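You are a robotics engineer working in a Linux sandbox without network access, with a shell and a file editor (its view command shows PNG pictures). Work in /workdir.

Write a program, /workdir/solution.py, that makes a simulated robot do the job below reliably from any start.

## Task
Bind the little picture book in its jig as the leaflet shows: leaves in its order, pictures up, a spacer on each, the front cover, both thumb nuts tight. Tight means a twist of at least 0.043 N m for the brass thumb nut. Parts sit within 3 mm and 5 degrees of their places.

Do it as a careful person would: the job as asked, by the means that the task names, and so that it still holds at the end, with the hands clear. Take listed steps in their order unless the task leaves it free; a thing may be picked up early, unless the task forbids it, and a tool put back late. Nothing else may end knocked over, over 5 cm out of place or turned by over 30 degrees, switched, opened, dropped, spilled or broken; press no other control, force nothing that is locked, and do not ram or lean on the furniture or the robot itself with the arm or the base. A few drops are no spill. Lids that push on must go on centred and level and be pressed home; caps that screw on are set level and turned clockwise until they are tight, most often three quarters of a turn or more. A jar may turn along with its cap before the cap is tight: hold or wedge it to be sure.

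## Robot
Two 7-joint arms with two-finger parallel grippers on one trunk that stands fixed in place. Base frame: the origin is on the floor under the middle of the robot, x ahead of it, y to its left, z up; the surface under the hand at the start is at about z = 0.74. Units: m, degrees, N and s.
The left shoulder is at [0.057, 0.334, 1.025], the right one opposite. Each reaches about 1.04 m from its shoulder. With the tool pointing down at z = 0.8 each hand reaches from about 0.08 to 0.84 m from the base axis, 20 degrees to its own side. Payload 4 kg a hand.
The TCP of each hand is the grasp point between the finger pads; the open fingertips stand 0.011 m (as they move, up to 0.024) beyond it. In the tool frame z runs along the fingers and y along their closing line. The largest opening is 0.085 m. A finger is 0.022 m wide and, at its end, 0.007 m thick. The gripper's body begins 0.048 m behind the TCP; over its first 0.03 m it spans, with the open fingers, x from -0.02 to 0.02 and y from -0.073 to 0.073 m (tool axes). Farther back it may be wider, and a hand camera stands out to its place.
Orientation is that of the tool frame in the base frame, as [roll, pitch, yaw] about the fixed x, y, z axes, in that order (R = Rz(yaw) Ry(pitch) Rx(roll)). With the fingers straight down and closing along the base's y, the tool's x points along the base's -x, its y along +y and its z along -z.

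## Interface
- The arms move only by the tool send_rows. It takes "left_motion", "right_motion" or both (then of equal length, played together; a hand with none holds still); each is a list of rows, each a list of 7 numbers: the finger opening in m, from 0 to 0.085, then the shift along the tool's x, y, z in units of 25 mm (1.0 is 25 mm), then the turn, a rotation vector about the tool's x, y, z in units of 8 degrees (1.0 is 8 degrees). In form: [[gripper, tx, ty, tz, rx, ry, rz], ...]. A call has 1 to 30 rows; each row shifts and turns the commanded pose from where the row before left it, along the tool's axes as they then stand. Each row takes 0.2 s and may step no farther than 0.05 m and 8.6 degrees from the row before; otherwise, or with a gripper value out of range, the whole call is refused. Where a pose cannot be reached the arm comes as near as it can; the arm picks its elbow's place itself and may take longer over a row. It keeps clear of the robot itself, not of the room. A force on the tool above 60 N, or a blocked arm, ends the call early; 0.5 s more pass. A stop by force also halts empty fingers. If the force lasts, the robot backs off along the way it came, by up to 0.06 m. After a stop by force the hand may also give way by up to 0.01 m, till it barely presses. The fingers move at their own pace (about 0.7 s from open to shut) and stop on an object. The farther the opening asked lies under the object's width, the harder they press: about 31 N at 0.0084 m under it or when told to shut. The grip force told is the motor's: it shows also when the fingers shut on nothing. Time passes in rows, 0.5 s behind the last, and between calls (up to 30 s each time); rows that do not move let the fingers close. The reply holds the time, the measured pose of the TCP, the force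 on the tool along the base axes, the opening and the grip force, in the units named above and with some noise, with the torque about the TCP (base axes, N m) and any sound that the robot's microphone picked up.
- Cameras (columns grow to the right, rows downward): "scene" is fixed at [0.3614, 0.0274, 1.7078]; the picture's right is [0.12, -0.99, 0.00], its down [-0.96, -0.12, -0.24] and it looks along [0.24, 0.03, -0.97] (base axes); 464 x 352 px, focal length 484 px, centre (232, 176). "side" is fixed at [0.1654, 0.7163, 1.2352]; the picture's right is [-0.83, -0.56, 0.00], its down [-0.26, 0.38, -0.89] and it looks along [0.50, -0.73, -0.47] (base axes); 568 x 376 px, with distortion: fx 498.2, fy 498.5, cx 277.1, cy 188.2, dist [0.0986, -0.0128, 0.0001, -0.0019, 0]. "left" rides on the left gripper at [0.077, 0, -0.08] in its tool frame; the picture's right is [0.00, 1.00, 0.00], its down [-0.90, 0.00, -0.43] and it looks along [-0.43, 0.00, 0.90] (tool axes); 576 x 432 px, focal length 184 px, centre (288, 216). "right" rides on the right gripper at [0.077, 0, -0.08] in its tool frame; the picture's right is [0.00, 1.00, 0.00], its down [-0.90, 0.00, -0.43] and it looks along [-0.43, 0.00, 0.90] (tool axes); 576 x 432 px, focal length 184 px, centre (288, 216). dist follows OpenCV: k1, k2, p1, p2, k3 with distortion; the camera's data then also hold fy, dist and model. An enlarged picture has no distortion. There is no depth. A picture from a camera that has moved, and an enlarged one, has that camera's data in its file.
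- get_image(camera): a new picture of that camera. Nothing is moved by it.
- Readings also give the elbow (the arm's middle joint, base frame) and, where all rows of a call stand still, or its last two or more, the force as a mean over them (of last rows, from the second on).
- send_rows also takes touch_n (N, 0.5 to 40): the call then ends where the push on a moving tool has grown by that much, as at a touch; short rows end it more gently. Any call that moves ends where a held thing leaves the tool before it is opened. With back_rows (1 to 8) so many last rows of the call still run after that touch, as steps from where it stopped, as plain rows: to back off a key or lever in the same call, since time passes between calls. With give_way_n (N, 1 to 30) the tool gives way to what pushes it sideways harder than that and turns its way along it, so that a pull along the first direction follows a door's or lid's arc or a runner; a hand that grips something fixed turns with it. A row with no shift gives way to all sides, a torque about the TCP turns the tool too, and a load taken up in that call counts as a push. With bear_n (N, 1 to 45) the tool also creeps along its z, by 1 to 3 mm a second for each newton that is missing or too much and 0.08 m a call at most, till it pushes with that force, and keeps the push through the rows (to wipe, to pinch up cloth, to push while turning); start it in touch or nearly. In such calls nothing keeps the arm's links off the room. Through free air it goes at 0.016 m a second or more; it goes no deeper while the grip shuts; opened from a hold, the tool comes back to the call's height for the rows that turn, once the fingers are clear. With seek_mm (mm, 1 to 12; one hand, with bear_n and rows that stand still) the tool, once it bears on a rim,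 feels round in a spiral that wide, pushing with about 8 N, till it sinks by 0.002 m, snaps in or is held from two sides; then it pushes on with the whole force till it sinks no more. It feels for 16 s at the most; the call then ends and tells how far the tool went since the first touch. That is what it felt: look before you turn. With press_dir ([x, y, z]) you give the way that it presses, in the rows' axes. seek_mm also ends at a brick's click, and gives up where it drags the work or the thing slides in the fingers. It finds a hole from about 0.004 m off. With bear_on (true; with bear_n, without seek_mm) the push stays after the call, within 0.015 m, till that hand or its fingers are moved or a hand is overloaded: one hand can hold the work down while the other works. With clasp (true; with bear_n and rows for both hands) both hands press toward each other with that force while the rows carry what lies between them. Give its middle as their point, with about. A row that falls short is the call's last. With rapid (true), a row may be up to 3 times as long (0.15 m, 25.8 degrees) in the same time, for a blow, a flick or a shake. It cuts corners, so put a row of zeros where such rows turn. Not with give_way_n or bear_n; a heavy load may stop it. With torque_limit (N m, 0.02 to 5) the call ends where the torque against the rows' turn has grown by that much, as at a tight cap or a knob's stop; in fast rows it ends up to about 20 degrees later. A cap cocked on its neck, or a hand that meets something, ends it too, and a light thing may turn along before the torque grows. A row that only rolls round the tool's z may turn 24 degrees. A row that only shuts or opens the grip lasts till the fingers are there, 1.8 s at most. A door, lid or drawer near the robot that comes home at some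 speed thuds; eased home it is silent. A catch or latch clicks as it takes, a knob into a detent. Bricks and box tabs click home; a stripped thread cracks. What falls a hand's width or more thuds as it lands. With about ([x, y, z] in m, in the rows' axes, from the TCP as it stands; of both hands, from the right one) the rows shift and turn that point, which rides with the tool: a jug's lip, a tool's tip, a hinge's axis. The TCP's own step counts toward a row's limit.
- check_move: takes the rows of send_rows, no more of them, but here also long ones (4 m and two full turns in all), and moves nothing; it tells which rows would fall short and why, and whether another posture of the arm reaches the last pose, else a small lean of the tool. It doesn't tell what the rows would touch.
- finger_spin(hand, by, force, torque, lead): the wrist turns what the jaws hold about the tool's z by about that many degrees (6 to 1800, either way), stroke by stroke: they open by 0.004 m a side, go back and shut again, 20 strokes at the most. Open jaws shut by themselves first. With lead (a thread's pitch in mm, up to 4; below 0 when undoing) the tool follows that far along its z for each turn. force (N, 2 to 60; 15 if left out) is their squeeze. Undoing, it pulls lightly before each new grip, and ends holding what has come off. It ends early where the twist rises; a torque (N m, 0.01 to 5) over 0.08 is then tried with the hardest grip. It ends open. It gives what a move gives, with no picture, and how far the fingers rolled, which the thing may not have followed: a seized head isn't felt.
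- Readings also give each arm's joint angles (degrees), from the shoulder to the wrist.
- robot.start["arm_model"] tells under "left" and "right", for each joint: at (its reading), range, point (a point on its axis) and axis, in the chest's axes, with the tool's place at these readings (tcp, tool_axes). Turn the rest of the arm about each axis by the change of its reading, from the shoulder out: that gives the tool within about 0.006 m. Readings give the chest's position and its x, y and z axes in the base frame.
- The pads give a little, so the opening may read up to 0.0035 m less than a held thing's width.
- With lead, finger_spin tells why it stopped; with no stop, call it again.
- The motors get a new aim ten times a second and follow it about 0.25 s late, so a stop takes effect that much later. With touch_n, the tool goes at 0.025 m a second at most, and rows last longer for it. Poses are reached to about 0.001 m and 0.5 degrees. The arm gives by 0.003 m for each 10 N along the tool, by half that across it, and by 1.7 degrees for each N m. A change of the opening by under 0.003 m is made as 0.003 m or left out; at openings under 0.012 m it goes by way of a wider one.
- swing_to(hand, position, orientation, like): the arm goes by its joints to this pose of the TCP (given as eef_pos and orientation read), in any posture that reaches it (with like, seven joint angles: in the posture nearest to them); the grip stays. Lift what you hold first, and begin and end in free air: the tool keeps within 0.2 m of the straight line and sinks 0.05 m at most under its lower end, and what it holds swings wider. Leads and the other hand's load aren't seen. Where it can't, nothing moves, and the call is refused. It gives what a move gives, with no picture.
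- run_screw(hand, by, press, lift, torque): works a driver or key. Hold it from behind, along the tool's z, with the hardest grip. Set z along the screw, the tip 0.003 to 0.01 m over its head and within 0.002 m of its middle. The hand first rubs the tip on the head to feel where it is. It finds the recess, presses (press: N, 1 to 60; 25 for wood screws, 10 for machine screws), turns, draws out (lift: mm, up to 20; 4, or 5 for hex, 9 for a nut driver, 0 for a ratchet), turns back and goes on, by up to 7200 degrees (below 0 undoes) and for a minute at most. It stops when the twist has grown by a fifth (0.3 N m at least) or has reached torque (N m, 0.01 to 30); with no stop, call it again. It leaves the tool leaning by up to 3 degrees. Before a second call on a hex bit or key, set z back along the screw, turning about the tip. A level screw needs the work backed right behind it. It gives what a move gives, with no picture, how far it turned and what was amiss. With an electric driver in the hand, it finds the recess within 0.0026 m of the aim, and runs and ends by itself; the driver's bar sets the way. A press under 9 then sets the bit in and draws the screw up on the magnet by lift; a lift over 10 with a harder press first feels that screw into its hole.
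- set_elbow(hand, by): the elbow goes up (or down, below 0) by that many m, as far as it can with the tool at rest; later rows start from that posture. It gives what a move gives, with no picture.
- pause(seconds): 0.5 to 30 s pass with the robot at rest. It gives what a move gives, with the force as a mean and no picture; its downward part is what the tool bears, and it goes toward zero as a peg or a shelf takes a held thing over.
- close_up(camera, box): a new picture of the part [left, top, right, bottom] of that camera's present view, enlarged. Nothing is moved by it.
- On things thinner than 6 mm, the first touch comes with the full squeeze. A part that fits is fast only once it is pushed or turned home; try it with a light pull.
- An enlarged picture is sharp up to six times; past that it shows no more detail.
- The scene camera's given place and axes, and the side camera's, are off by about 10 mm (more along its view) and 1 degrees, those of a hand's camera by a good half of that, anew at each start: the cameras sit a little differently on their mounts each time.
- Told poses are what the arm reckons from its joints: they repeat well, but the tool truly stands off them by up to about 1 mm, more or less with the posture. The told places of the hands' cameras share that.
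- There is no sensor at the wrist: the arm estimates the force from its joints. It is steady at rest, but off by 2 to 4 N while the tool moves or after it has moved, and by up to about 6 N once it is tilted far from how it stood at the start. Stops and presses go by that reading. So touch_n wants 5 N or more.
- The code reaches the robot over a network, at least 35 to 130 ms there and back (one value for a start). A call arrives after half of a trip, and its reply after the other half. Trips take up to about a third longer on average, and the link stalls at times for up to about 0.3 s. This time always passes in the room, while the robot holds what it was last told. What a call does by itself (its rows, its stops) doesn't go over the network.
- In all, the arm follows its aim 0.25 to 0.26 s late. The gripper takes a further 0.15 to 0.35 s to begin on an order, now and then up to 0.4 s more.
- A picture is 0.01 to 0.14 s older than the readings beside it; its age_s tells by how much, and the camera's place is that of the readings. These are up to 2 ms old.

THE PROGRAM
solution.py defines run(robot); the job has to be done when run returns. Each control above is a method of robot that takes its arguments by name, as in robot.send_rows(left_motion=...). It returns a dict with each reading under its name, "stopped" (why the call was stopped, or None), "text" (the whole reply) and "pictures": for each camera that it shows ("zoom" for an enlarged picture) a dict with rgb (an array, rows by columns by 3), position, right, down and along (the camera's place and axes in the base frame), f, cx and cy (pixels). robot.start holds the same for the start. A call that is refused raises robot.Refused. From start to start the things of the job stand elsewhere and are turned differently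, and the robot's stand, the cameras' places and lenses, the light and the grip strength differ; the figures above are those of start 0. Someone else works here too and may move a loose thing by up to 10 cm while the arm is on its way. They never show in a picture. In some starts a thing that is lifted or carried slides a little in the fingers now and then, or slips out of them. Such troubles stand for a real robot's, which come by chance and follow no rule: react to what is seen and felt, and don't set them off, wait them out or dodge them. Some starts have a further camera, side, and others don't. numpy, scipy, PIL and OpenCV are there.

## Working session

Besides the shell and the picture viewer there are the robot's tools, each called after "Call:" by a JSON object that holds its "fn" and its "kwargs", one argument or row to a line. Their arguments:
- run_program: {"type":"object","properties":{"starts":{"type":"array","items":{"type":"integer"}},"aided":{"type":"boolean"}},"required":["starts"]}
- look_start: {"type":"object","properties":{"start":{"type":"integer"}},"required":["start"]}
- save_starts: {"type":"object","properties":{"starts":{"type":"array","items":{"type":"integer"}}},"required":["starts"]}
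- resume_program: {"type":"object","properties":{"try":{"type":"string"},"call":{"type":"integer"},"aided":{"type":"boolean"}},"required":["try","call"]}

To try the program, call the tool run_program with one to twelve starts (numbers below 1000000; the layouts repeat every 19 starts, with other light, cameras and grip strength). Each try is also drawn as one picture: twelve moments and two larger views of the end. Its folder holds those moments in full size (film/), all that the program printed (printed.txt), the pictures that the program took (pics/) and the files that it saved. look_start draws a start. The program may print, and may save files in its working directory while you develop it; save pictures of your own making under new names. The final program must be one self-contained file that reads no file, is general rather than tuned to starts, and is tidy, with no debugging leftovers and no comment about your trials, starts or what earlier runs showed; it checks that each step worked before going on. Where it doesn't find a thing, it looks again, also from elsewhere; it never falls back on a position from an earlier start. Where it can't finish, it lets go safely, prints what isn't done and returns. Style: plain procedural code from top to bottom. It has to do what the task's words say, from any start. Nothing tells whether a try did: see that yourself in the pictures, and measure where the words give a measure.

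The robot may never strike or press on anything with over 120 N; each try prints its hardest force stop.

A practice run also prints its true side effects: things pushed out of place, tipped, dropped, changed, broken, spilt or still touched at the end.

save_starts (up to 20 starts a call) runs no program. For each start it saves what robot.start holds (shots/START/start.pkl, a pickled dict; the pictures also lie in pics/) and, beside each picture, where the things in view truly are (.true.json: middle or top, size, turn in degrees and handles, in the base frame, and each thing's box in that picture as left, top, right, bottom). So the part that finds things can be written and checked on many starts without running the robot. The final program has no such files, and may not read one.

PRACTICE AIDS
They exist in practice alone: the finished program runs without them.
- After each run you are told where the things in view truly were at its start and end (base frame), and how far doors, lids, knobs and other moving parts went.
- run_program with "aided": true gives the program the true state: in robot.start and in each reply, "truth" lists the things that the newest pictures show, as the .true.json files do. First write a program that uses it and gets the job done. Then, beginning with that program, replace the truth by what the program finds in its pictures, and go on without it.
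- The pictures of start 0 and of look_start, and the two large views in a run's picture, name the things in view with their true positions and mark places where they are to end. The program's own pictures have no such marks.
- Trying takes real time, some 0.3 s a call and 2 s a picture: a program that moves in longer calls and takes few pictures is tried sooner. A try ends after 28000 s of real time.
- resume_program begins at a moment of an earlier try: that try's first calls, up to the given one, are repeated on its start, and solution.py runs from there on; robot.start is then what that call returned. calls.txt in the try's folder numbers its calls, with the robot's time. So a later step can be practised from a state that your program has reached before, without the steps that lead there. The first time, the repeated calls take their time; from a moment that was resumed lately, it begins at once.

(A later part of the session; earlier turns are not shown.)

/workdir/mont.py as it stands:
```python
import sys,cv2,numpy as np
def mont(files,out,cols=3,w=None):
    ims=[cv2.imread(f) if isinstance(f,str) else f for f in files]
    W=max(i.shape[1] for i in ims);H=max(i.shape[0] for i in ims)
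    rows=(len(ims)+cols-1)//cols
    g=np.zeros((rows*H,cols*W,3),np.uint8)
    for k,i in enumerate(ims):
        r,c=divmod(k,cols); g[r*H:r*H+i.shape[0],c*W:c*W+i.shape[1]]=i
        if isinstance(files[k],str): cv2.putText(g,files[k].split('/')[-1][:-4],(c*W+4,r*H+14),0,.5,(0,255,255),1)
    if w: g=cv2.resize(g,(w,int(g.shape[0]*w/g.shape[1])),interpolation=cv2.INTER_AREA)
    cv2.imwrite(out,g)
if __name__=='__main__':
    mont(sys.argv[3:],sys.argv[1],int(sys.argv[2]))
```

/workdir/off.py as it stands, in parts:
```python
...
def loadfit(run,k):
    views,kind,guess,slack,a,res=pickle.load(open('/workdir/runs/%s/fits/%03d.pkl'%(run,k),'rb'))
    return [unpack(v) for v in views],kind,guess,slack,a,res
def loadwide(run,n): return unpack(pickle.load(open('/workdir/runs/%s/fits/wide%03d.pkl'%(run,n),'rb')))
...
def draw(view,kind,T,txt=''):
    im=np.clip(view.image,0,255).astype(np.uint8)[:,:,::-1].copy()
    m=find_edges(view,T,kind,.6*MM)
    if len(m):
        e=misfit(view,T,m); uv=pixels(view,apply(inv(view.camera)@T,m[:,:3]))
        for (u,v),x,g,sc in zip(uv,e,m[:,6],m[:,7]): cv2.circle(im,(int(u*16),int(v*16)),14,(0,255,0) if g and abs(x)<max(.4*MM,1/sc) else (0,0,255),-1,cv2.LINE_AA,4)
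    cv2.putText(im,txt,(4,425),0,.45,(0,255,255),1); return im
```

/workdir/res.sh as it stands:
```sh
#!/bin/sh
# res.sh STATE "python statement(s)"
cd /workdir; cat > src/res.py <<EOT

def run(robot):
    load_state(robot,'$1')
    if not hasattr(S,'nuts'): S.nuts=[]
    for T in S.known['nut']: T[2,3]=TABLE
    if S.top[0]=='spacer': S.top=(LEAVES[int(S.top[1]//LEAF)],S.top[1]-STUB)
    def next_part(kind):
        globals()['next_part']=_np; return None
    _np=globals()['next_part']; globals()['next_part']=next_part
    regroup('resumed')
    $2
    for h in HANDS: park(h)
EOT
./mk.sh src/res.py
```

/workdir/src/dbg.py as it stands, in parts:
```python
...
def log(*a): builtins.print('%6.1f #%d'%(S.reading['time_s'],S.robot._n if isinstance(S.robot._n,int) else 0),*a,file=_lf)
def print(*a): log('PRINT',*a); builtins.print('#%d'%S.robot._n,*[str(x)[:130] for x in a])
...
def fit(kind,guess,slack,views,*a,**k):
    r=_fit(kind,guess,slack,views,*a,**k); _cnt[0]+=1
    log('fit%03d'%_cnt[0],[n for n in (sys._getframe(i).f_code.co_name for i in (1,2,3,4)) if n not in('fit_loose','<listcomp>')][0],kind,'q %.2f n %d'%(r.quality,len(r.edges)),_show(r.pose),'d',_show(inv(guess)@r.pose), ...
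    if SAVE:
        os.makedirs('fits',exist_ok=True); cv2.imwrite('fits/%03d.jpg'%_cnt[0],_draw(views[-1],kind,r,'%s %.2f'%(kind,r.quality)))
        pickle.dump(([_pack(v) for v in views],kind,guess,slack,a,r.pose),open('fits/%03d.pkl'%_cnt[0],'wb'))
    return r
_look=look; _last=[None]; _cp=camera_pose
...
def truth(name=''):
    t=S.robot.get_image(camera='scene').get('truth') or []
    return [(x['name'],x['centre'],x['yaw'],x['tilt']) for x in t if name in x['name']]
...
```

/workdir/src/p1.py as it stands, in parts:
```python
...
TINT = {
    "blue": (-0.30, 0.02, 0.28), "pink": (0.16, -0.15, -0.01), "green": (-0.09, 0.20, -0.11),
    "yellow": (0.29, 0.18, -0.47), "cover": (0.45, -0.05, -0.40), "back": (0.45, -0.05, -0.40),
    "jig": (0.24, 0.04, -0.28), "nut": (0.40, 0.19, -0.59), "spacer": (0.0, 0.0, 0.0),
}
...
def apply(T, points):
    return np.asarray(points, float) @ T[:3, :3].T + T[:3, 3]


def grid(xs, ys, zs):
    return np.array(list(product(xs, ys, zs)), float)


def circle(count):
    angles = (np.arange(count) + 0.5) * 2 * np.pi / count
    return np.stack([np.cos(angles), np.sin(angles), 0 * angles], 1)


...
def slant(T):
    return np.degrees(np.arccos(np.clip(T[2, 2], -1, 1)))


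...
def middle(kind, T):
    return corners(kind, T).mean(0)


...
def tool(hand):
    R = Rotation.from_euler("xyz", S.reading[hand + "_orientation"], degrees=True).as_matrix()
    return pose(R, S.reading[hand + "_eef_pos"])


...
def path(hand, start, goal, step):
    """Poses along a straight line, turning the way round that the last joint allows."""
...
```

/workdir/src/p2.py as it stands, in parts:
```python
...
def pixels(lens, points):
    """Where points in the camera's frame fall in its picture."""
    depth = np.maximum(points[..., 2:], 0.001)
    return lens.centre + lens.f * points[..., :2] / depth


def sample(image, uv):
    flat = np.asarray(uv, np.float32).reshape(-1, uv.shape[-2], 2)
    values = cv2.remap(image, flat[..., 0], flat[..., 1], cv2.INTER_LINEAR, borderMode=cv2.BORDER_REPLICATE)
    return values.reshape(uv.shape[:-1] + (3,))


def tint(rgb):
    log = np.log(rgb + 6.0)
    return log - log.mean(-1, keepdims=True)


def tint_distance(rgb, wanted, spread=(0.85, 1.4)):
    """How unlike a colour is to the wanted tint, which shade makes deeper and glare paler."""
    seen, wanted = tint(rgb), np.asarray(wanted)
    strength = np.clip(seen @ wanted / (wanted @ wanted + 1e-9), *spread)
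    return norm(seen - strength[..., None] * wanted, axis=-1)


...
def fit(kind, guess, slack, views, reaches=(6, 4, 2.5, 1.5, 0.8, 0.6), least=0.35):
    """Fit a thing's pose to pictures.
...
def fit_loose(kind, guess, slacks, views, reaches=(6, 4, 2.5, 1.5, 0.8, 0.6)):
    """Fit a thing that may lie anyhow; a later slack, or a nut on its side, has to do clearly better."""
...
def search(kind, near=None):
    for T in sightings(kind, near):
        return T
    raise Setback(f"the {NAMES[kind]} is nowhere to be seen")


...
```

```bash
cd /workdir; grep -v " mv \| fit" runs/036_start47/log.txt | cut -c1-190 | head -50; grep -A8 "TAKE" runs/036_start47/log.txt | head -12 | cut -c1-200
```

```text
1090.8 #1 PRINT Setback: resumed
1090.8 #1 STATE e1
1097.9 #5 STATE s0
1097.9 #5 STEP -20.0
1106.7 #12 PLAN nut ('left', -50, 0, [-50])
1120.7 #19 NUT gap None
1131.6 #25 wide025
1143.0 #40 EXAMINED nut ('(432.5 -82.7 740.9|0.0 -0.0 -0.0)', 'axis', array([-0., -0.,  1.]))
1146.1 #42 TAKE fetch_home nut right (432.5 -82.7 740.9|0.0 -0.0 -0.0) grip (0.0 0.0 25.4|180.0 0.0 42.8) w 13.6
1157.1 #52 NUTZ (465.5 -149.7 740.8|0.9 -1.0 17.0)
1157.1 #52 RELEASE nut (465.5 -149.7 740.8|0.9 -1.0 17.0) slant 1
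1163.3 #57 wide057
1165.8 #63 wide063
1168.3 #69 wide069
1172.2 #76 wide076
1187.6 #92 EXAMINED nut ('(543.0 -75.4 746.8|-179.4 90.0 123.3)', 'axis', array([ 0.54, -0.84, -0.  ]))
1190.0 #94 TAKE fetch_home nut right (543.0 -75.4 746.8|-179.4 90.0 123.3) grip (-19.4 -2.0 6.0|90.0 0.0 90.0) w 12.0
1195.1 #98 PRINT Setback: the fingers missed the thumb nut
1195.1 #98 STATE e98
1211.9 #111 PLAN nut ('left', -50, 0, [-50])
1227.5 #118 NUT gap None
1239.4 #124 wide124
1249.6 #139 EXAMINED nut ('(464.9 -150.5 740.9|0.0 -0.0 -0.0)', 'axis', array([-0., -0.,  1.]))
1256.6 #147 PLAN nut ('right', 50, 0, [45, 90, 0, 135, -45, -90])
1259.3 #150 TAKE pick_nut nut right (465.3 -150.6 741.0|0.0 -0.0 -0.0) grip (0.0 0.0 26.9|180.0 0.0 0.0) w 13.6
1269.8 #161 TIP [-0.2  0.4  0. ] z 790.77
1274.2 #164 NUTZ (624.9 36.9 792.0|0.0 -0.1 98.2)
1276.0 #169 TIP [-0.2  0.9  0. ] z 791.96
1280.4 #172 NUTZ (628.8 38.6 789.9|0.0 0.0 97.8)
1286.6 #175 PLAN nut ('left', -50, 0, [-50])
1302.3 #182 NUT gap 5.49
1312.3 #187 NUT gap 5.37
1373.1 #190 SPIN 720.0 6 None
1381.8 #196 NUT gap 3.99
1443.1 #199 SPIN 720.0 6 None
1451.5 #205 NUT gap 2.55
1509.6 #208 SPIN 611.0 6 the twist at the wrist rose to the torque asked for
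1518.8 #214 NUT gap 1.41
1534.7 #217 SPIN 13.0 2 the twist at the wrist rose to the torque asked for
1537.8 #220 STATE s1
1537.8 #220 STEP 20.0
1552.2 #229 PLAN nut ('left', -50, 0, [-50])
1566.7 #236 NUT gap None
1576.8 #241 wide241
1595.3 #261 EXAMINED nut ('(548.7 -127.6 747.0|-178.2 90.0 116.1)', 'axis', array([ 0.41, -0.91, -0.  ]))
1600.9 #263 TAKE fetch_home nut right (548.7 -127.6 747.0|-178.2 90.0 116.1) grip (-19.7 -0.0 10.9|180.0 -65.0 0.0) w 13.6
1616.9 #273 NUTZ (547.1 -128.8 748.1|0.3 21.8 29.8)
1616.9 #273 RELEASE nut (547.1 -128.8 748.1|0.3 21.8 29.8) slant 22
1624.3 #278 wide278
1636.5 #297 EXAMINED nut ('(546.4 -128.9 740.8|0.0 0.0 0.0)', 'axis', array([ 0., -0.,  1.]))
1146.1 #42 TAKE fetch_home nut right (432.5 -82.7 740.9|0.0 -0.0 -0.0) grip (0.0 0.0 25.4|180.0 0.0 42.8) w 13.6
1146.9 #43   mv r 1 (432.8 -82.6 788.3|179.9 0.1 42.9) err [ 0.28  0.12 -0.08] F [-0.2, -2.4, -0.2] w 0.0208 0.0  
1148.0 #44   mv r 3 (432.9 -82.2 780.1|179.9 0.1 43.0) err [ 0.38  0.52 -0.28] F [2.4, 0.5, 0.4] w 0.0208 0.2  
1149.6 #45   mv r 5 (431.6 -82.4 766.7|179.9 0.1 43.0) err [-0.58  0.8   0.08] F [-0.2, -0.2, 1.1] w 0.0208 0.0 {'touch_n': 6} 
1150.8 #46   mv r 2 (432.7 -82.7 767.1|179.9 0.0 43.0) err [0.58 0.42 0.47] F [0.1, -1.0, 0.0] w 0.014 16.7  
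1151.9 #47   mv r 3 (432.4 -82.7 787.3|179.9 0.0 42.9) err [0.22 0.38 0.62] F [0.3, -0.8, -1.3] w 0.014 16.3  
1151.9 #48 fit014 fit nut q 0.99 n 25 (432.7 -82.2 761.0|0.1 0.1 -0.0) d (0.9 0.8 -0.0|-0.0 0.0 0.0)
1153.2 #49   mv r 2 (432.3 -82.8 828.4|179.9 0.0 43.0) err [0.1  0.24 0.23] F [0.1, -1.1, -1.8] w 0.014 16.7  
1154.4 #50   mv r 3 (463.7 -150.9 828.3|-179.6 -1.3 59.7) err [-0.26 -0.15 -0.  ] F [0.0, -0.3, -1.7] w 0.014 16.2  
--
1190.0 #94 TAKE fetch_home nut right (543.0 -75.4 746.8|-179.4 90.0 123.3) grip (-19.4 -2.0 6.0|90.0 0.0 90.0) w 12.0
1190.8 #95   mv r 1 (544.6 -80.9 788.3|180.0 0.1 32.8) err [-0.01  0.63  0.02] F [-1.3, -2.6, 0.9] w 0.0192 0.1  
```

```bash
cd /workdir && awk '{n=substr($2,2)+0} n>=53 && n<=99' runs/036_start47/log.txt | grep -v "90.0 \|-90.0" | cut -c1-170 | head -60;  awk '{n=substr($2,2)+0} n>=94 && n<=99' runs/036_start47/log.txt | cut -c1-170
```

```text
1158.9 #53   mv r 2 (464.5 -151.2 766.9|180.0 -1.3 59.9) err [ 0.48 -0.41  0.96] F [0.6, -1.7, 0.8] w 0.0243 0.1  
1160.9 #54   mv r 7 (463.5 -150.6 830.7|180.0 -1.3 59.9) err [-0.57  0.23 -0.14] F [0.1, -0.5, -2.2] w 0.0243 0.0  
1162.6 #55   mv r 5 (410.1 -174.8 900.2|179.8 -0.2 24.5) err [-0.05 -0.16  0.2 ] F [0.3, -2.0, -0.5] w 0.0853 0.2  
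1163.3 #56   mv r 1 (410.2 -174.3 899.9|179.8 -0.1 24.7) err [ 0.05  0.36 -0.12] F [0.6, -1.7, -0.8] w 0.0853 0.2  
1163.3 #57 wide057
1163.3 #58 fit015 fit nut q 0.49 n 35 (547.6 -78.7 736.6|0.0 0.0 0.0) d (1.6 2.3 -0.4|0.0 0.0 0.0)
1163.3 #58 fit016 fit nut q 0.67 n 48 (551.6 -74.8 720.0|0.0 0.0 0.0) d (5.6 6.2 -17.0|0.0 0.0 0.0)
1163.3 #59 fit023 fit nut q 0.36 n 26 (468.4 68.8 737.0|-0.0 0.0 0.0) d (-1.1 1.3 0.0|-0.0 0.0 0.0)
1163.3 #59 fit024 fit nut q 0.36 n 26 (468.7 65.5 740.5|-0.0 0.0 -0.0) d (-0.8 -2.0 3.5|-0.0 0.0 -0.0)
1163.3 #60 fit031 fit nut q 0.41 n 31 (447.2 -466.1 737.0|0.0 0.0 0.0) d (-1.3 -1.1 0.0|0.0 0.0 0.0)
1163.3 #60 fit032 fit nut q 0.42 n 32 (447.2 -465.4 737.7|0.0 0.0 0.0) d (-1.3 -0.4 0.7|0.0 0.0 0.0)
1163.3 #61 fit039 fit nut q 0.33 n 25 (550.0 -512.3 737.0|0.0 0.0 0.0) d (-2.0 -2.3 0.0|0.0 0.0 0.0)
1163.3 #61 fit040 fit nut q 0.33 n 25 (549.8 -511.4 737.5|0.0 0.0 0.0) d (-2.2 -1.4 0.5|0.0 0.0 0.0)
1165.8 #62   mv r 1 (410.2 -174.3 899.9|179.8 -0.1 24.7) err [ 0.05  0.32 -0.11] F [0.7, -1.8, -0.8] w 0.0853 0.0  
1165.8 #63 wide063
1165.8 #64 fit047 fit nut q 0.31 n 22 (542.1 -85.6 756.8|0.0 0.0 -0.0) d (2.1 1.4 -0.2|0.0 0.0 -0.0)
1165.8 #64 fit048 fit nut q 0.62 n 45 (550.7 -75.9 724.7|0.0 0.0 -0.0) d (10.7 11.1 -32.3|0.0 0.0 -0.0)
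1165.8 #65 fit055 fit nut q 0.36 n 26 (470.2 49.6 757.0|-0.0 0.0 0.0) d (-0.8 1.6 0.0|-0.0 0.0 0.0)
1165.8 #65 fit056 fit nut q 0.36 n 26 (470.5 45.9 760.8|-0.0 0.0 -0.0) d (-0.5 -2.1 3.8|-0.0 0.0 -0.0)
1165.8 #66 fit063 fit nut q 0.36 n 27 (449.8 -436.2 756.9|0.0 0.0 0.0) d (-1.7 -1.2 -0.1|0.0 0.0 0.0)
1165.8 #66 fit064 fit nut q 0.41 n 31 (448.7 -447.7 748.5|0.0 0.0 0.0) d (-2.8 -12.7 -8.5|0.0 0.0 0.0)
1165.8 #67 fit071 fit nut q 0.26 n 20 (450.5 -425.5 757.0|0.0 0.0 -0.0) d (-1.0 -4.0 0.0|0.0 0.0 -0.0)
1165.8 #67 fit072 fit nut q 0.29 n 22 (450.5 -425.7 757.3|0.0 0.0 -0.0) d (-1.0 -4.2 0.3|0.0 0.0 -0.0)
1168.3 #68   mv r 1 (410.2 -174.3 899.9|179.8 -0.1 24.7) err [ 0.04  0.29 -0.1 ] F [0.6, -1.8, -0.8] w 0.0853 0.1  
1168.3 #69 wide069
1168.3 #70 fit079 fit nut q 0.39 n 28 (534.9 -93.4 777.0|0.0 0.0 0.0) d (0.9 -0.4 0.0|0.0 0.0 0.0)
1168.3 #70 fit080 fit nut q 0.60 n 43 (549.4 -76.9 726.5|0.0 0.0 -0.0) d (15.4 16.1 -50.5|0.0 0.0 -0.0)
1168.3 #71 fit087 fit nut q 0.36 n 26 (471.9 30.3 777.0|-0.0 0.0 -0.0) d (-0.6 1.8 0.0|-0.0 0.0 -0.0)
1168.3 #71 fit088 fit nut q 0.36 n 26 (472.3 26.4 781.2|-0.0 0.0 -0.0) d (-0.2 -2.1 4.2|-0.0 0.0 -0.0)
1168.3 #72 fit095 fit nut q 0.14 n 11 (453.9 -397.8 776.9|0.0 0.0 0.0) d (-0.6 1.2 -0.1|0.0 0.0 0.0)
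1168.3 #72 fit096 fit nut q 0.24 n 18 (451.4 -417.6 763.0|0.0 0.0 0.0) d (-3.1 -18.6 -14.0|0.0 0.0 0.0)
1168.3 #73 fit103 fit nut q 0.18 n 14 (540.0 -446.3 777.1|0.0 0.0 0.0) d (1.5 -2.3 0.1|0.0 0.0 0.0)
1168.3 #73 fit104 fit nut q 0.18 n 14 (538.0 -436.8 782.9|0.0 0.0 0.0) d (-0.5 7.2 5.9|0.0 0.0 0.0)
1171.5 #74   mv r 3 (376.9 -101.9 899.8|179.9 -0.1 24.7) err [ 0.15  0.05 -0.2 ] F [0.9, -2.1, -0.9] w 0.0853 0.0  
1172.2 #75   mv r 1 (376.8 -102.3 899.8|179.9 -0.1 24.7) err [ 0.04 -0.36 -0.18] F [0.8, -2.0, -0.9] w 0.0853 0.1  
1172.2 #76 wide076
1172.2 #77 fit111 fit nut q 0.32 n 23 (547.0 -82.2 737.4|-0.0 0.0 -0.0) d (2.5 -1.2 0.4|-0.0 0.0 -0.0)
1172.2 #77 fit112 fit nut q 0.43 n 31 (543.1 -82.0 746.8|-0.0 0.0 -0.0) d (-1.4 -1.0 9.8|-0.0 0.0 -0.0)
1174.4 #78   mv r 5 (492.1 -108.9 858.7|-179.9 0.1 27.6) err [ 0.29 -0.29 -0.36] F [-0.5, -0.7, -1.4] w 0.0853 0.0  
1175.2 #79   mv r 1 (491.8 -108.8 859.0|180.0 -0.1 27.6) err [-0.04 -0.16 -0.03] F [-0.4, -0.2, -1.6] w 0.0853 0.0  
1175.2 #80 fit119 fit nut q 0.68 n 49 (547.4 -79.2 751.7|0.0 -0.0 0.0) d (2.4 1.5 8.6|0.0 -0.0 0.0)
1176.9 #81   mv r 3 (463.7 -55.6 858.6|180.0 0.0 27.5) err [-0.2  -0.1  -0.46] F [0.9, -2.8, 0.3] w 0.0853 0.1  
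1177.7 #82   mv r 1 (463.6 -55.8 858.9|180.0 -0.1 27.6) err [-0.28 -0.29 -0.12] F [1.3, -2.5, 0.3] w 0.0853 0.0  
1177.7 #83 fit126 fit nut q 0.51 n 73 (546.8 -79.5 746.1|0.0 0.0 0.0) d (-0.0 1.1 1.6|0.0 0.0 0.0)
1180.7 #84   mv r 5 (519.7 -161.9 858.8|180.0 0.0 27.7) err [-0.02 -0.18 -0.26] F [-0.3, -1.8, 0.0] w 0.0853 0.1  
1181.5 #85   mv r 1 (519.7 -161.9 858.9|180.0 -0.1 27.7) err [-0.02 -0.16 -0.14] F [-0.4, -1.8, 0.0] w 0.0853 0.0  
1181.5 #86 fit133 fit nut q 0.46 n 99 (546.5 -80.0 741.6|-0.0 -0.0 0.0) d (0.3 0.8 1.8|-0.0 -0.0 0.0)
1184.2 #87   mv r 2 (532.9 -167.3 856.2|-180.0 0.0 19.6) err [-0.12  0.48 -0.63] F [-1.8, -1.8, -0.7] w 0.0853 0.0  
1185.0 #88   mv r 1 (533.0 -167.3 856.2|-180.0 0.0 19.6) err [-0.01  0.43 -0.57] F [-1.8, -1.8, -0.6] w 0.0853 0.1  
1186.8 #90   mv r 6 (453.8 -48.9 856.6|179.9 0.0 36.1) err [-0.7  -0.43 -0.23] F [1.5, -1.1, -1.4] w 0.0853 0.0  
1187.6 #91   mv r 1 (454.1 -49.0 856.9|180.0 -0.1 36.1) err [-0.33 -0.48  0.09] F [1.4, -1.2, -1.3] w 0.0853 0.0  
1189.3 #93   mv r 4 (544.3 -82.1 825.3|-179.9 0.1 32.8) err [-0.31 -0.57 -0.34] F [-0.1, -0.6, -0.6] w 0.0192 0.1  
1190.8 #95   mv r 1 (544.6 -80.9 788.3|180.0 0.1 32.8) err [-0.01  0.63  0.02] F [-1.3, -2.6, 0.9] w 0.0192 0.1  
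1192.0 #96   mv r 3 (545.1 -81.0 780.5|180.0 0.0 32.8) err [0.49 0.53 0.22] F [-0.6, 0.0, 0.8] w 0.0192 0.1  
1193.5 #97   mv r 5 (544.1 -81.7 766.5|180.0 0.0 32.8) err [-0.07  0.3   0.42] F [-0.3, -1.3, 0.7] w 0.0192 0.2 {'touch_n': 6} 
1195.1 #98   mv r 2 (544.0 -81.6 766.5|180.0 0.0 32.8) err [-0.16  0.37  0.37] F [-0.4, -1.3, 0.8] w 0.0089 0.0  
1195.1 #98 PRINT Setback: the fingers missed the thumb nut
1195.1 #98 STATE e98
1196.1 #99   mv r 2 (544.0 -81.6 766.5|180.0 0.0 32.8) err [-0.15  0.34  0.34] F [-0.3, -1.2, 0.8] w 0.0089 0.2  
1190.0 #94   mv r 1 (544.4 -81.5 801.9|180.0 0.0 32.8) err [-0.21  0.03  0.62] F [-1.2, -1.0, 0.1] w 0.0192 0.0  
1190.0 #94 TAKE fetch_home nut right (543.0 -75.4 746.8|-179.4 90.0 123.3) grip (-19.4 -2.0 6.0|90.0 0.0 90.0) w 12.0
1190.8 #95   mv r 1 (544.6 -80.9 788.3|180.0 0.1 32.8) err [-0.01  0.63  0.02] F [-1.3, -2.6, 0.9] w 0.0192 0.1  
1192.0 #96   mv r 3 (545.1 -81.0 780.5|180.0 0.0 32.8) err [0.49 0.53 0.22] F [-0.6, 0.0, 0.8] w 0.0192 0.1  
1193.5 #97   mv r 5 (544.1 -81.7 766.5|180.0 0.0 32.8) err [-0.07  0.3   0.42] F [-0.3, -1.3, 0.7] w 0.0192 0.2 {'touch_n': 6} 
1195.1 #98   mv r 2 (544.0 -81.6 766.5|180.0 0.0 32.8) err [-0.16  0.37  0.37] F [-0.4, -1.3, 0.8] w 0.0089 0.0  
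1195.1 #98 PRINT Setback: the fingers missed the thumb nut
1195.1 #98 STATE e98
1196.1 #99   mv r 2 (544.0 -81.6 766.5|180.0 0.0 32.8) err [-0.15  0.34  0.34] F [-0.3, -1.2, 0.8] w 0.0089 0.2  
```

```bash
cd /workdir && cat > /tmp/t4.py <<'EOF'
exec(open('/workdir/off.py').read())
ims=[]
for n in (25,57,76):
    v=loadwide('036_start47',n); im=np.clip(v.image,0,255).astype(np.uint8)[:,:,::-1].copy()
    for p in ((.465,-.150,.746),(.546,-.080,.746)):
        u=pixels(v,apply(inv(v.camera),p)); cv2.circle(im,(int(u[0]),int(u[1])),14,(0,0,255),1)
        c=sample(v.image,u[None])[0]; print(n,p,c,tint(c),tint_distance(c,TINT['nut'],(.45,2)))
    ims.append(im)
ims.append(cv2.imread('runs/036_start47/fits/138.jpg'))
cv2.imwrite('/tmp/a.png',np.vstack([np.hstack(ims[:2]),np.hstack(ims[2:])]))
EOF
python3 /tmp/t4.py; grep "fit0\(1[7-9]\|2[0-2]\)\|fit13[4-9]" runs/036_start47/log.txt | cut -c1-140
```

```text
25 (0.465, -0.15, 0.746) [202.06 203.22 202.33] [-0.  0. -0.] 0.3315637190334594
25 (0.546, -0.08, 0.746) [161.   140.56  81.51] [ 0.26  0.13 -0.39] 0.005070109401891514
57 (0.465, -0.15, 0.746) [247.52 249.9  229.88] [ 0.02  0.03 -0.05] 0.27254267269877785
57 (0.546, -0.08, 0.746) [187.26 173.5  117.15] [ 0.17  0.1  -0.28] 0.01685122670070519
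76 (0.465, -0.15, 0.746) [235.88 239.77 251.47] [-0.03 -0.01  0.04] 0.3778072815588767
76 (0.546, -0.08, 0.746) [210.24 197.57 151.34] [ 0.13  0.07 -0.19] 0.09338556185531048
1163.3 #58 fit017 fit nut q 0.20 n 15 (540.1 -81.2 743.7|-4.6 90.0 1.3) d (-0.7 -0.2 0.1|-5.9 -0.0 0.0)
1163.3 #58 fit018 fit nut q 0.50 n 38 (543.4 -81.4 738.6|-18.6 90.0 11.7) d (4.4 1.0 3.5|-0.3 -0.0 -0.0)
1163.3 #58 fit019 fit nut q 0.47 n 36 (543.8 -82.3 737.6|-8.7 90.0 32.0) d (5.4 1.2 3.7|19.3 -0.0 -0.0)
1163.3 #58 fit020 fit nut q 0.20 n 15 (546.4 -87.1 744.6|-160.6 90.0 -65.9) d (-1.6 -0.4 -0.1|-4.7 0.0 -0.0)
1163.3 #58 fit021 fit nut q 0.72 n 55 (550.6 -84.5 743.5|0.1 90.0 124.7) d (-0.5 -2.2 0.6|-4.6 -0.0 0.0)
1163.3 #58 fit022 fit nut q 0.39 n 29 (549.9 -84.8 745.8|-1.4 90.0 131.1) d (-2.8 1.3 0.7|17.6 -0.0 -0.0)
1181.5 #86 fit134 fit nut q 0.33 n 75 (540.7 -82.6 745.2|-3.2 90.0 16.4) d (0.6 -1.9 0.5|-19.6 -0.0 0.0)
1181.5 #86 fit135 fit nut q 0.45 n 102 (541.7 -83.2 746.6|-7.2 90.0 25.6) d (-0.9 0.1 0.9|-2.9 -0.0 -0.0)
1181.5 #86 fit136 fit nut q 0.42 n 96 (542.4 -84.5 746.7|1.8 90.0 45.5) d (-0.9 1.4 0.9|16.2 -0.0 -0.0)
1181.5 #86 fit137 fit nut q 0.73 n 166 (549.4 -85.6 746.9|-1.9 90.0 119.1) d (-1.1 -3.2 1.2|-31.0 -0.0 0.0)
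1181.5 #86 fit138 fit nut q 0.75 n 170 (549.5 -85.5 746.8|0.6 90.0 123.3) d (-1.1 -0.5 0.2|-2.8 -0.0 0.0)
1181.5 #86 fit139 fit nut q 0.74 n 169 (550.0 -85.2 746.9|151.5 90.0 -81.9) d (-1.1 1.9 0.5|23.4 0.0 0.0)
```

View /tmp/a.png

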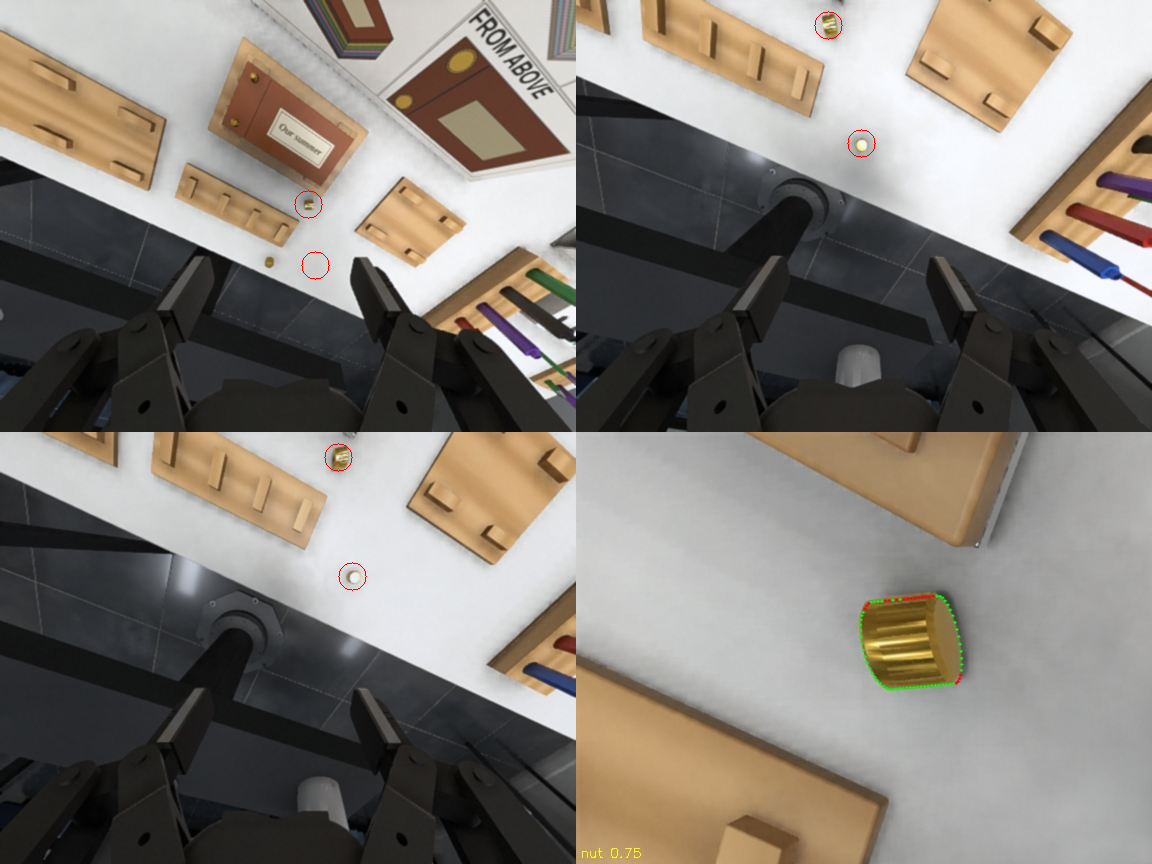

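```bash
cd /workdir && cat >> src/dbg.py <<'EOF'
import warnings; warnings.filterwarnings('ignore')
def snap(hand,tag=''):
    v=_look(hand,apply(tool(hand),grid((-.03,.03),(-.03,.03),(0,.04)))); _cnt[0]+=1
    cv2.imwrite('fits/%03d_snap.jpg'%_cnt[0],np.clip(v.image,0,255).astype(np.uint8)[:,:,::-1]); log('SNAP',_cnt[0],tag,truth('nut'))
EOF
sed -i "s/not in('fit_loose','<listcomp>')/not in('fit','fit_loose','<listcomp>','<genexpr>')/; s/for i in (1,2,3,4))/for i in (1,2,3,4,5,6))/" src/dbg.py
./res.sh 035_start47/e936 "S.last_seen=np.array([.546,-.08,.746]); _wrap('set_jaw',lambda h,w: snap(h,'before'),lambda r,h,w: snap(h,'after')); T=examine('nut',shift(.546,-.08,.74)); S.misses=1; fetch_home('nut',T,22); print(recover_nut())"
```

```text
(no output)
```

Call:
{"fn": "resume_program", "kwargs": {
  "try": "runs/035_start47",
  "call": 935,
  "aided": true
}}

```text
start 47: the program crashed; ended at 1161 s after 70 calls; force stops 0; side effects: none; picture: runs/037_start47/film.png
truly, at the start (base frame, m): blue picture leaf middle [0.499, 0.136, 0.756], turned 3.0 degrees; card spacer middle [0.488, 0.062, 0.755], turned -89.0 degrees; pink picture leaf middle [0.593, -0.268, 0.756], turned 0.0 degrees; card spacer middle [0.489, 0.018, 0.755], turned -89.0 degrees; green picture leaf middle [0.492, 0.296, 0.756], turned 3.0 degrees; card spacer middle [0.49, -0.026, 0.755], turned -89.0 degrees; yellow picture leaf middle [0.495, 0.216, 0.756], turned 3.0 degrees; card spacer middle [0.491, -0.07, 0.755], turned -89.0 degrees; front cover middle [0.593, -0.188, 0.756], turned 0.0 degrees; brass thumb nut middle [0.465, -0.15, 0.746], turned 108.0 degrees; brass thumb nut middle [0.433, -0.083, 0.746], turned 139.0 degrees; long leaf rest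 middle [0.495, 0.216, 0.747], turned -87.0 degrees; blue tape gun middle [0.429, 0.489, 0.769], turned 10.0 degrees; spacer rest middle [0.49, -0.004, 0.747], turned -89.0 degrees; short leaf rest middle [0.593, -0.228, 0.747], turned -90.0 degrees; back cover middle [0.61, -0.01, 0.775], turned -90.0 degrees
truly, at the end (base frame, m): blue picture leaf middle [0.609, -0.009, 0.764], turned -90.0 degrees; pink picture leaf middle [0.609, -0.01, 0.769], turned -90.0 degrees; green picture leaf middle [0.609, -0.009, 0.773], turned -90.0 degrees; yellow picture leaf middle [0.61, -0.01, 0.777], turned -90.0 degrees; front cover middle [0.609, -0.01, 0.782], turned -90.0 degrees; brass thumb nut middle [0.467, -0.15, 0.747], turned -180.0 degrees; brass thumb nut middle [0.438, -0.136, 0.746], turned 140.0 degrees; spacer rest middle [0.49, -0.004, 0.747], turned -88.0 degrees; back cover middle [0.61, -0.01, 0.775], turned -90.0 degrees; binding jig middle [0.61, -0.01, 0.751], turned -90.0 degrees; short leaf rest middle [0.593, -0.228, 0.747], turned -90.0 degrees; blue tape gun middle [0.429, 0.489, 0.769], turned 10.0 degrees; long leaf rest middle [0.495, 0.216, 0.747], turned -87.0 degrees; blue pen barrel middle [0.468, -0.423, 0.794], turned -90.0 degrees; binding leaflet middle [0.779, -0.032, 0.873], turned -90.0 degrees; red pen barrel middle [0.51, -0.423, 0.794], turned -90.0 degrees
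truly, parts that move: brown carton right wall turns from 90 (shut) to 0 (open) degrees: 2 at the start, 2 to 2 on the way, 2 at the end
#1 Setback: resumed
Traceback (most recent call last):
  File "solution.py", line 1703, in run
    S.last_seen=np.array([.546,-.08,.746]); _wrap('set_jaw',lambda h,w: snap(h,'before'),lambda r,h,w: snap(h,'after')); T=examine('nut',shift(.546,-.08,.74)); S.misses=1; fetch_home('nut',T,22); print(recover_nut())
                                                                                                                                                                                                          ~~~~~~~~~~~^^
  File "solution.py", line 1311, in recover_nut
    fetch_home("nut", T, STACK + COVER)
    ~~~~~~~~~~^^^^^^^^^^^^^^^^^^^^^^^^^
  File "solution.py", line 1281, in fetch_home
    take(hand, kind, T, grip, width)
    ~~~~^^^^^^^^^^^^^^^^^^^^^^^^^^^^
  File "solution.py", line 1667, in g
    r=f(*a,**k)
  File "solution.py", line 897, in take
    raise Setback(f"the fingers missed the {NAMES[kind]}")
<run_path>.Setback: the fingers missed the thumb nut
```

```bash
cd /workdir; grep -v " fit" runs/037_start47/log.txt | sed -n '/EXAMINED/,$p' | cut -c1-200 | grep -v "0.085" | head -50; python3 mont.py /tmp/a.png 3 runs/037_start47/fits/*snap.jpg
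```

```text
1115.1 #21 EXAMINED nut ('(543.2 -75.4 746.8|-173.8 90.0 128.7)', 'axis', array([ 0.54, -0.84, -0.  ]))
1117.0 #22   mv r 4 (544.5 -81.3 826.0|-179.9 0.0 32.7) err [-0.29  0.23  0.36] F [-0.2, -1.5, -1.8] w 0.0192 0.0  
1117.7 #23   mv r 1 (544.7 -81.3 801.9|180.0 0.0 32.7) err [-0.09  0.23  0.65] F [-0.5, -1.0, -0.1] w 0.0192 0.1  
1117.7 #23 TAKE fetch_home nut right (543.2 -75.4 746.8|-173.8 90.0 128.7) grip (-19.4 -2.0 6.0|90.0 0.0 90.0) w 12.0
1118.5 #24   mv r 1 (544.6 -81.4 788.6|180.0 0.0 32.7) err [-0.19  0.13  0.35] F [0.5, -0.8, -0.8] w 0.0192 0.1  
1119.7 #25   mv r 3 (544.3 -81.3 780.4|180.0 0.0 32.7) err [-0.49  0.23  0.15] F [0.8, 0.1, 0.0] w 0.0192 0.1  
1121.2 #26   mv r 5 (545.0 -81.3 766.6|180.0 0.0 32.7) err [-0.22  0.44  0.49] F [1.7, -0.8, 0.5] w 0.0192 0.0 {'touch_n': 6} 
1121.2 #28 SNAP 22 before [('brass thumb nut', [0.547, -0.081, 0.747], -146.0, 90), ('brass thumb nut', [0.433, -0.083, 0.746], 139.0, 0)]
1122.7 #29   mv r 2 (544.9 -81.2 766.7|180.0 0.0 32.7) err [-0.3   0.5   0.54] F [1.9, -0.4, 0.5] w 0.0119 20.2  
1122.7 #31 SNAP 23 after [('brass thumb nut', [0.547, -0.081, 0.747], -148.0, 90), ('brass thumb nut', [0.433, -0.083, 0.746], 139.0, 0)]
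1124.0 #32   mv r 3 (545.8 -81.4 786.6|180.0 0.0 32.7) err [0.63 0.25 0.39] F [-1.8, 0.2, -2.0] w 0.0119 20.4  
1125.2 #34   mv r 2 (545.2 -81.6 828.0|-180.0 -0.1 32.7) err [-0.03  0.02  1.01] F [0.1, -0.3, -2.7] w 0.0119 20.2  
1130.2 #35   mv r 22 (459.4 -149.7 829.6|-179.9 25.1 -180.0) err [-0.96 -0.1   0.5 ] F [2.8, -0.2, -0.8] w 0.0119 20.2  
1131.3 #36   mv r 2 (460.0 -149.1 783.4|-179.8 25.1 179.9) err [-0.36  0.5   0.59] F [0.3, -0.3, -3.0] w 0.0119 20.5  
1133.0 #37   mv r 6 (460.5 -149.5 766.6|-179.8 25.0 179.9) err [ 0.14  0.1  -0.71] F [2.3, 1.2, 0.6] w 0.0119 20.4 {'touch_n': 6} 
1133.0 #37 NUTZ (464.8 -155.6 748.6|-90.2 65.0 -0.6)
1133.0 #37 RELEASE nut (464.8 -155.6 748.6|-90.2 65.0 -0.6) slant 90
1133.0 #39 SNAP 25 before [('brass thumb nut', [0.468, -0.15, 0.748], 179.0, 90), ('brass thumb nut', [0.433, -0.083, 0.746], 139.0, 0)]
1134.3 #40   mv r 2 (460.5 -149.5 767.6|-179.8 25.0 179.9) err [0.13 0.09 0.37] F [2.1, 1.4, -1.8] w 0.0216 0.1  
1134.3 #42 SNAP 26 after [('brass thumb nut', [0.467, -0.15, 0.747], -180.0, 90), ('brass thumb nut', [0.433, -0.083, 0.746], 139.0, 0)]
1136.5 #43   mv r 7 (460.8 -149.9 834.0|-179.9 25.1 179.9) err [ 0.41 -0.32  0.92] F [0.7, 2.1, -2.8] w 0.0216 0.0  
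1141.6 #44   mv r 23 (410.9 -174.0 900.7|179.8 -0.1 24.7) err [0.75 0.64 0.7 ] F [-1.0, -0.3, -2.8] w 0.0848 0.1  
1142.4 #45   mv r 1 (410.9 -173.8 900.4|179.8 -0.1 24.9) err [0.67 0.78 0.33] F [-1.0, -0.2, -2.8] w 0.0848 0.0  
1142.4 #46 wide046
1144.0 #48   mv r 3 (382.4 -115.0 853.7|179.9 0.2 34.5) err [-0.17  0.81 -0.42] F [-0.3, -0.8, -1.4] w 0.0848 0.0  
1144.8 #49   mv r 1 (382.6 -115.3 854.1|179.9 0.2 34.4) err [0.04 0.43 0.02] F [-0.3, -0.7, -1.3] w 0.0848 0.0  
1146.4 #51   mv r 3 (348.9 -66.3 854.2|179.8 0.2 34.4) err [ 0.11 -0.07  0.08] F [1.4, -2.3, -1.5] w 0.0848 0.1  
1147.2 #52   mv r 1 (349.0 -66.4 854.3|179.9 0.2 34.4) err [ 0.2  -0.17  0.17] F [1.3, -2.0, -1.8] w 0.0848 0.0  
1148.9 #54   mv r 5 (416.6 -165.5 854.2|-179.9 0.2 34.4) err [ 0.24 -0.1   0.08] F [-2.9, 2.3, -0.6] w 0.0848 0.1  
1149.7 #55   mv r 1 (416.6 -165.3 854.3|179.9 0.2 34.4) err [0.22 0.11 0.17] F [-3.0, 2.3, -0.6] w 0.0848 0.0  
1151.8 #57   mv r 3 (382.7 -116.1 856.9|179.8 0.1 34.4) err [-0.08  0.3   0.28] F [0.7, -1.1, 0.3] w 0.0848 0.0  
1152.6 #58   mv r 1 (382.8 -116.4 856.6|180.0 0.1 34.4) err [ 0.03 -0.03 -0.05] F [0.6, -1.1, 0.0] w 0.0848 0.0  
1153.4 #60   mv r 1 (382.8 -116.4 856.6|180.0 0.1 34.4) err [ 0.03 -0.03 -0.05] F [0.7, -1.1, 0.1] w 0.0848 0.0  
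1153.4 #61 EXAMINED nut ('(432.4 -82.7 740.6|-0.0 0.0 -0.0)', 'axis', array([0., 0., 1.]))
1155.3 #62   mv r 3 (432.5 -82.8 825.6|-179.9 0.3 53.8) err [ 0.09 -0.11 -0.04] F [0.4, -2.2, 0.0] w 0.0205 0.0  
1156.0 #63   mv r 1 (431.9 -82.0 800.8|-179.9 0.2 53.7) err [-0.51  0.69 -0.26] F [0.1, -0.8, 1.8] w 0.0205 0.0  
1156.0 #63 TAKE fetch_home nut right (432.4 -82.7 740.6|-0.0 0.0 -0.0) grip (-0.0 -0.0 25.4|180.0 -0.0 53.9) w 13.6
1156.8 #64   mv r 1 (432.8 -82.2 788.6|-179.9 0.2 53.6) err [0.39 0.49 0.54] F [-0.2, -0.4, 0.4] w 0.0205 0.0  
1158.0 #65   mv r 3 (433.0 -82.4 779.9|-179.9 0.2 53.6) err [ 0.59  0.29 -0.16] F [-1.1, -1.6, -0.3] w 0.0205 0.0  
1159.5 #66   mv r 5 (432.6 -83.1 765.8|-179.9 0.2 53.6) err [ 0.72 -0.16 -0.4 ] F [0.6, 0.1, -0.2] w 0.0205 0.1 {'touch_n': 6} 
1159.5 #68 SNAP 43 before [('brass thumb nut', [0.467, -0.15, 0.747], -180.0, 90), ('brass thumb nut', [0.438, -0.136, 0.746], 140.0, 0)]
1161.0 #69   mv r 2 (432.5 -82.7 766.0|-179.6 -0.2 53.6) err [ 0.55  0.26 -0.16] F [1.0, -0.2, -1.0] w 0.0092 0.0  
1161.0 #71 SNAP 44 after [('brass thumb nut', [0.467, -0.15, 0.747], -180.0, 90), ('brass thumb nut', [0.438, -0.136, 0.746], 140.0, 0)]
```

View /tmp/a.png

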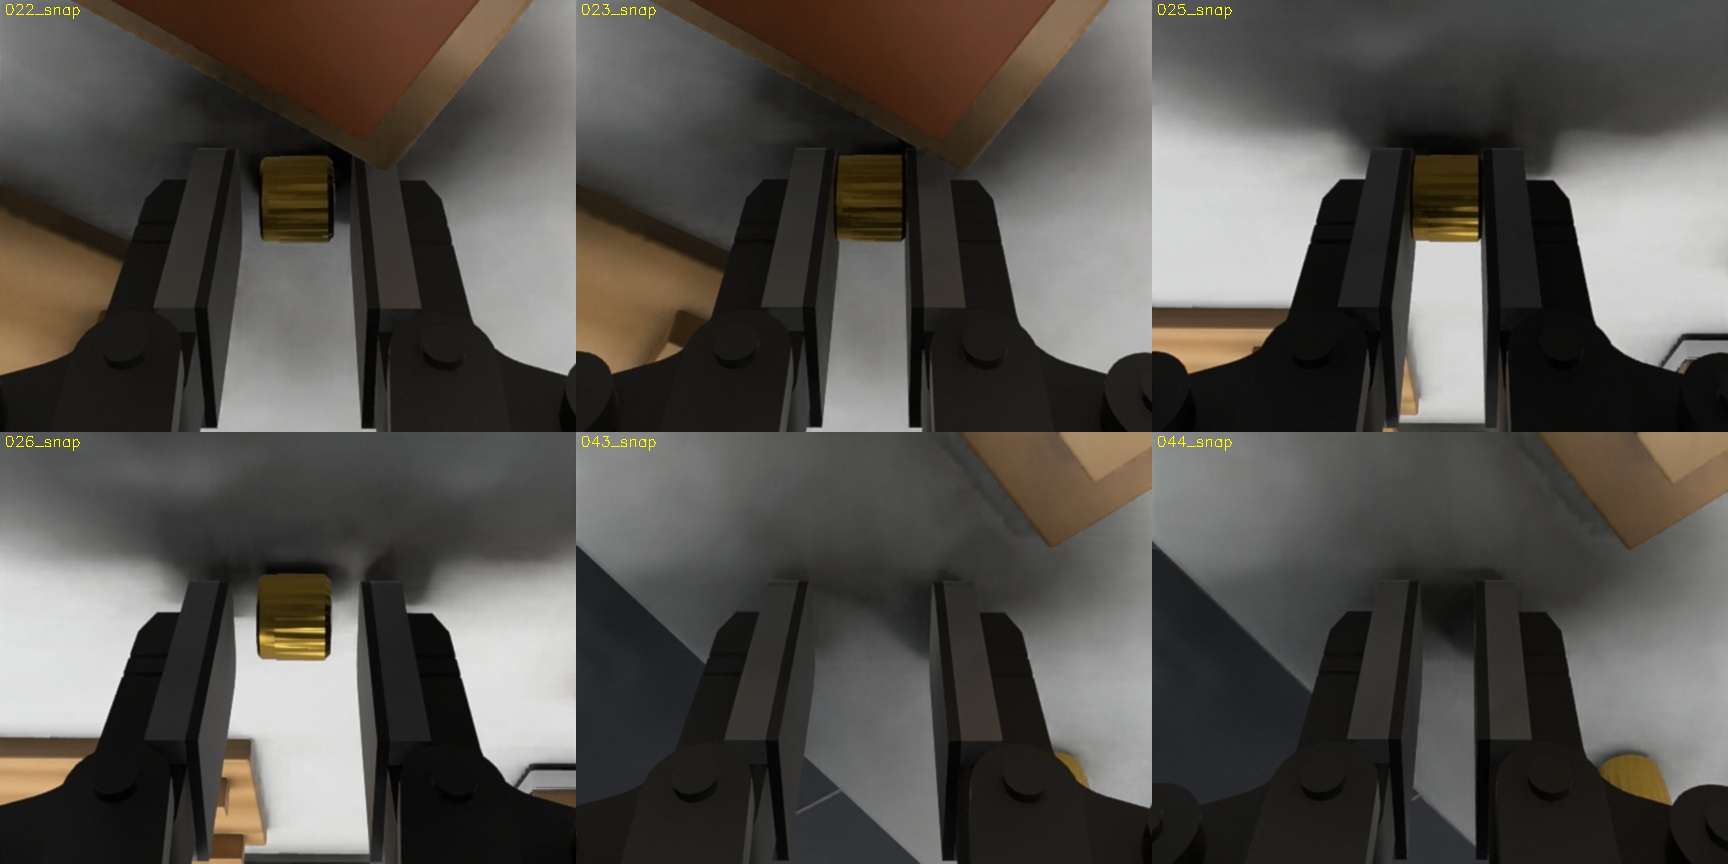

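```bash
cd /workdir && cat > /tmp/t5.py <<'EOF'
exec(open('/workdir/off.py').read())
import re,warnings; warnings.filterwarnings('ignore')
from multiprocessing import Pool
jobs=[]
for d in sorted(glob.glob('runs/0[23]*')):
    if not os.path.exists(d+'/log.txt'): continue
    seen=set(); k=0
    for l in open(d+'/log.txt'):
        m=re.search(r'#(\d+) fit(\d+) (spot|<listcomp>|fit) nut q \S+ n \d+ \((\S+) (\S+) ',l)
        if m and m[1] not in seen:
            seen.add(m[1]); k+=1
            if k<=30: jobs.append((d[5:],int(m[2])))
def f(j):
    try: views,kind,g,sl,a,T=loadfit(*j)
    except Exception: return None
    if sl[0]!=20: return None
    r=fit_loose('nut',g,[(20,20,2,.1,.1,.1),(40,40,40,.1,.1,.1)],views)
    im=cv2.resize(draw(views[0],'nut',r.pose),(192,144),interpolation=cv2.INTER_AREA); cv2.putText(im,'%.2f %d z%d'%(r.quality,slant(r.pose),middle('nut',r.pose)[2]*1e3),(2,138),0,.45,(0,0,255),1)
    return r.quality,j,im
with Pool(os.cpu_count()) as p: out=[o for o in p.map(f,jobs) if o]
out.sort(key=lambda o:-o[0]); print(len(out),np.histogram([o[0] for o in out],np.arange(0,1.05,.1))[0])
sel=[o for o in out if .5<o[0]<.85]; print(len(sel)); sel=[sel[int(i)] for i in np.linspace(0,len(sel)-1,48)]
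cv2.imwrite('/tmp/a.png',np.vstack([np.hstack([o[2] for o in sel[i:i+8]]) for i in range(0,48,8)]))
EOF
time python3 /tmp/t5.py
```

```text
333 [  5   5  18 102  46  26  18   9  16  88]
60
real	0m36.064s
user	1m4.291s
sys	0m0.510s
```

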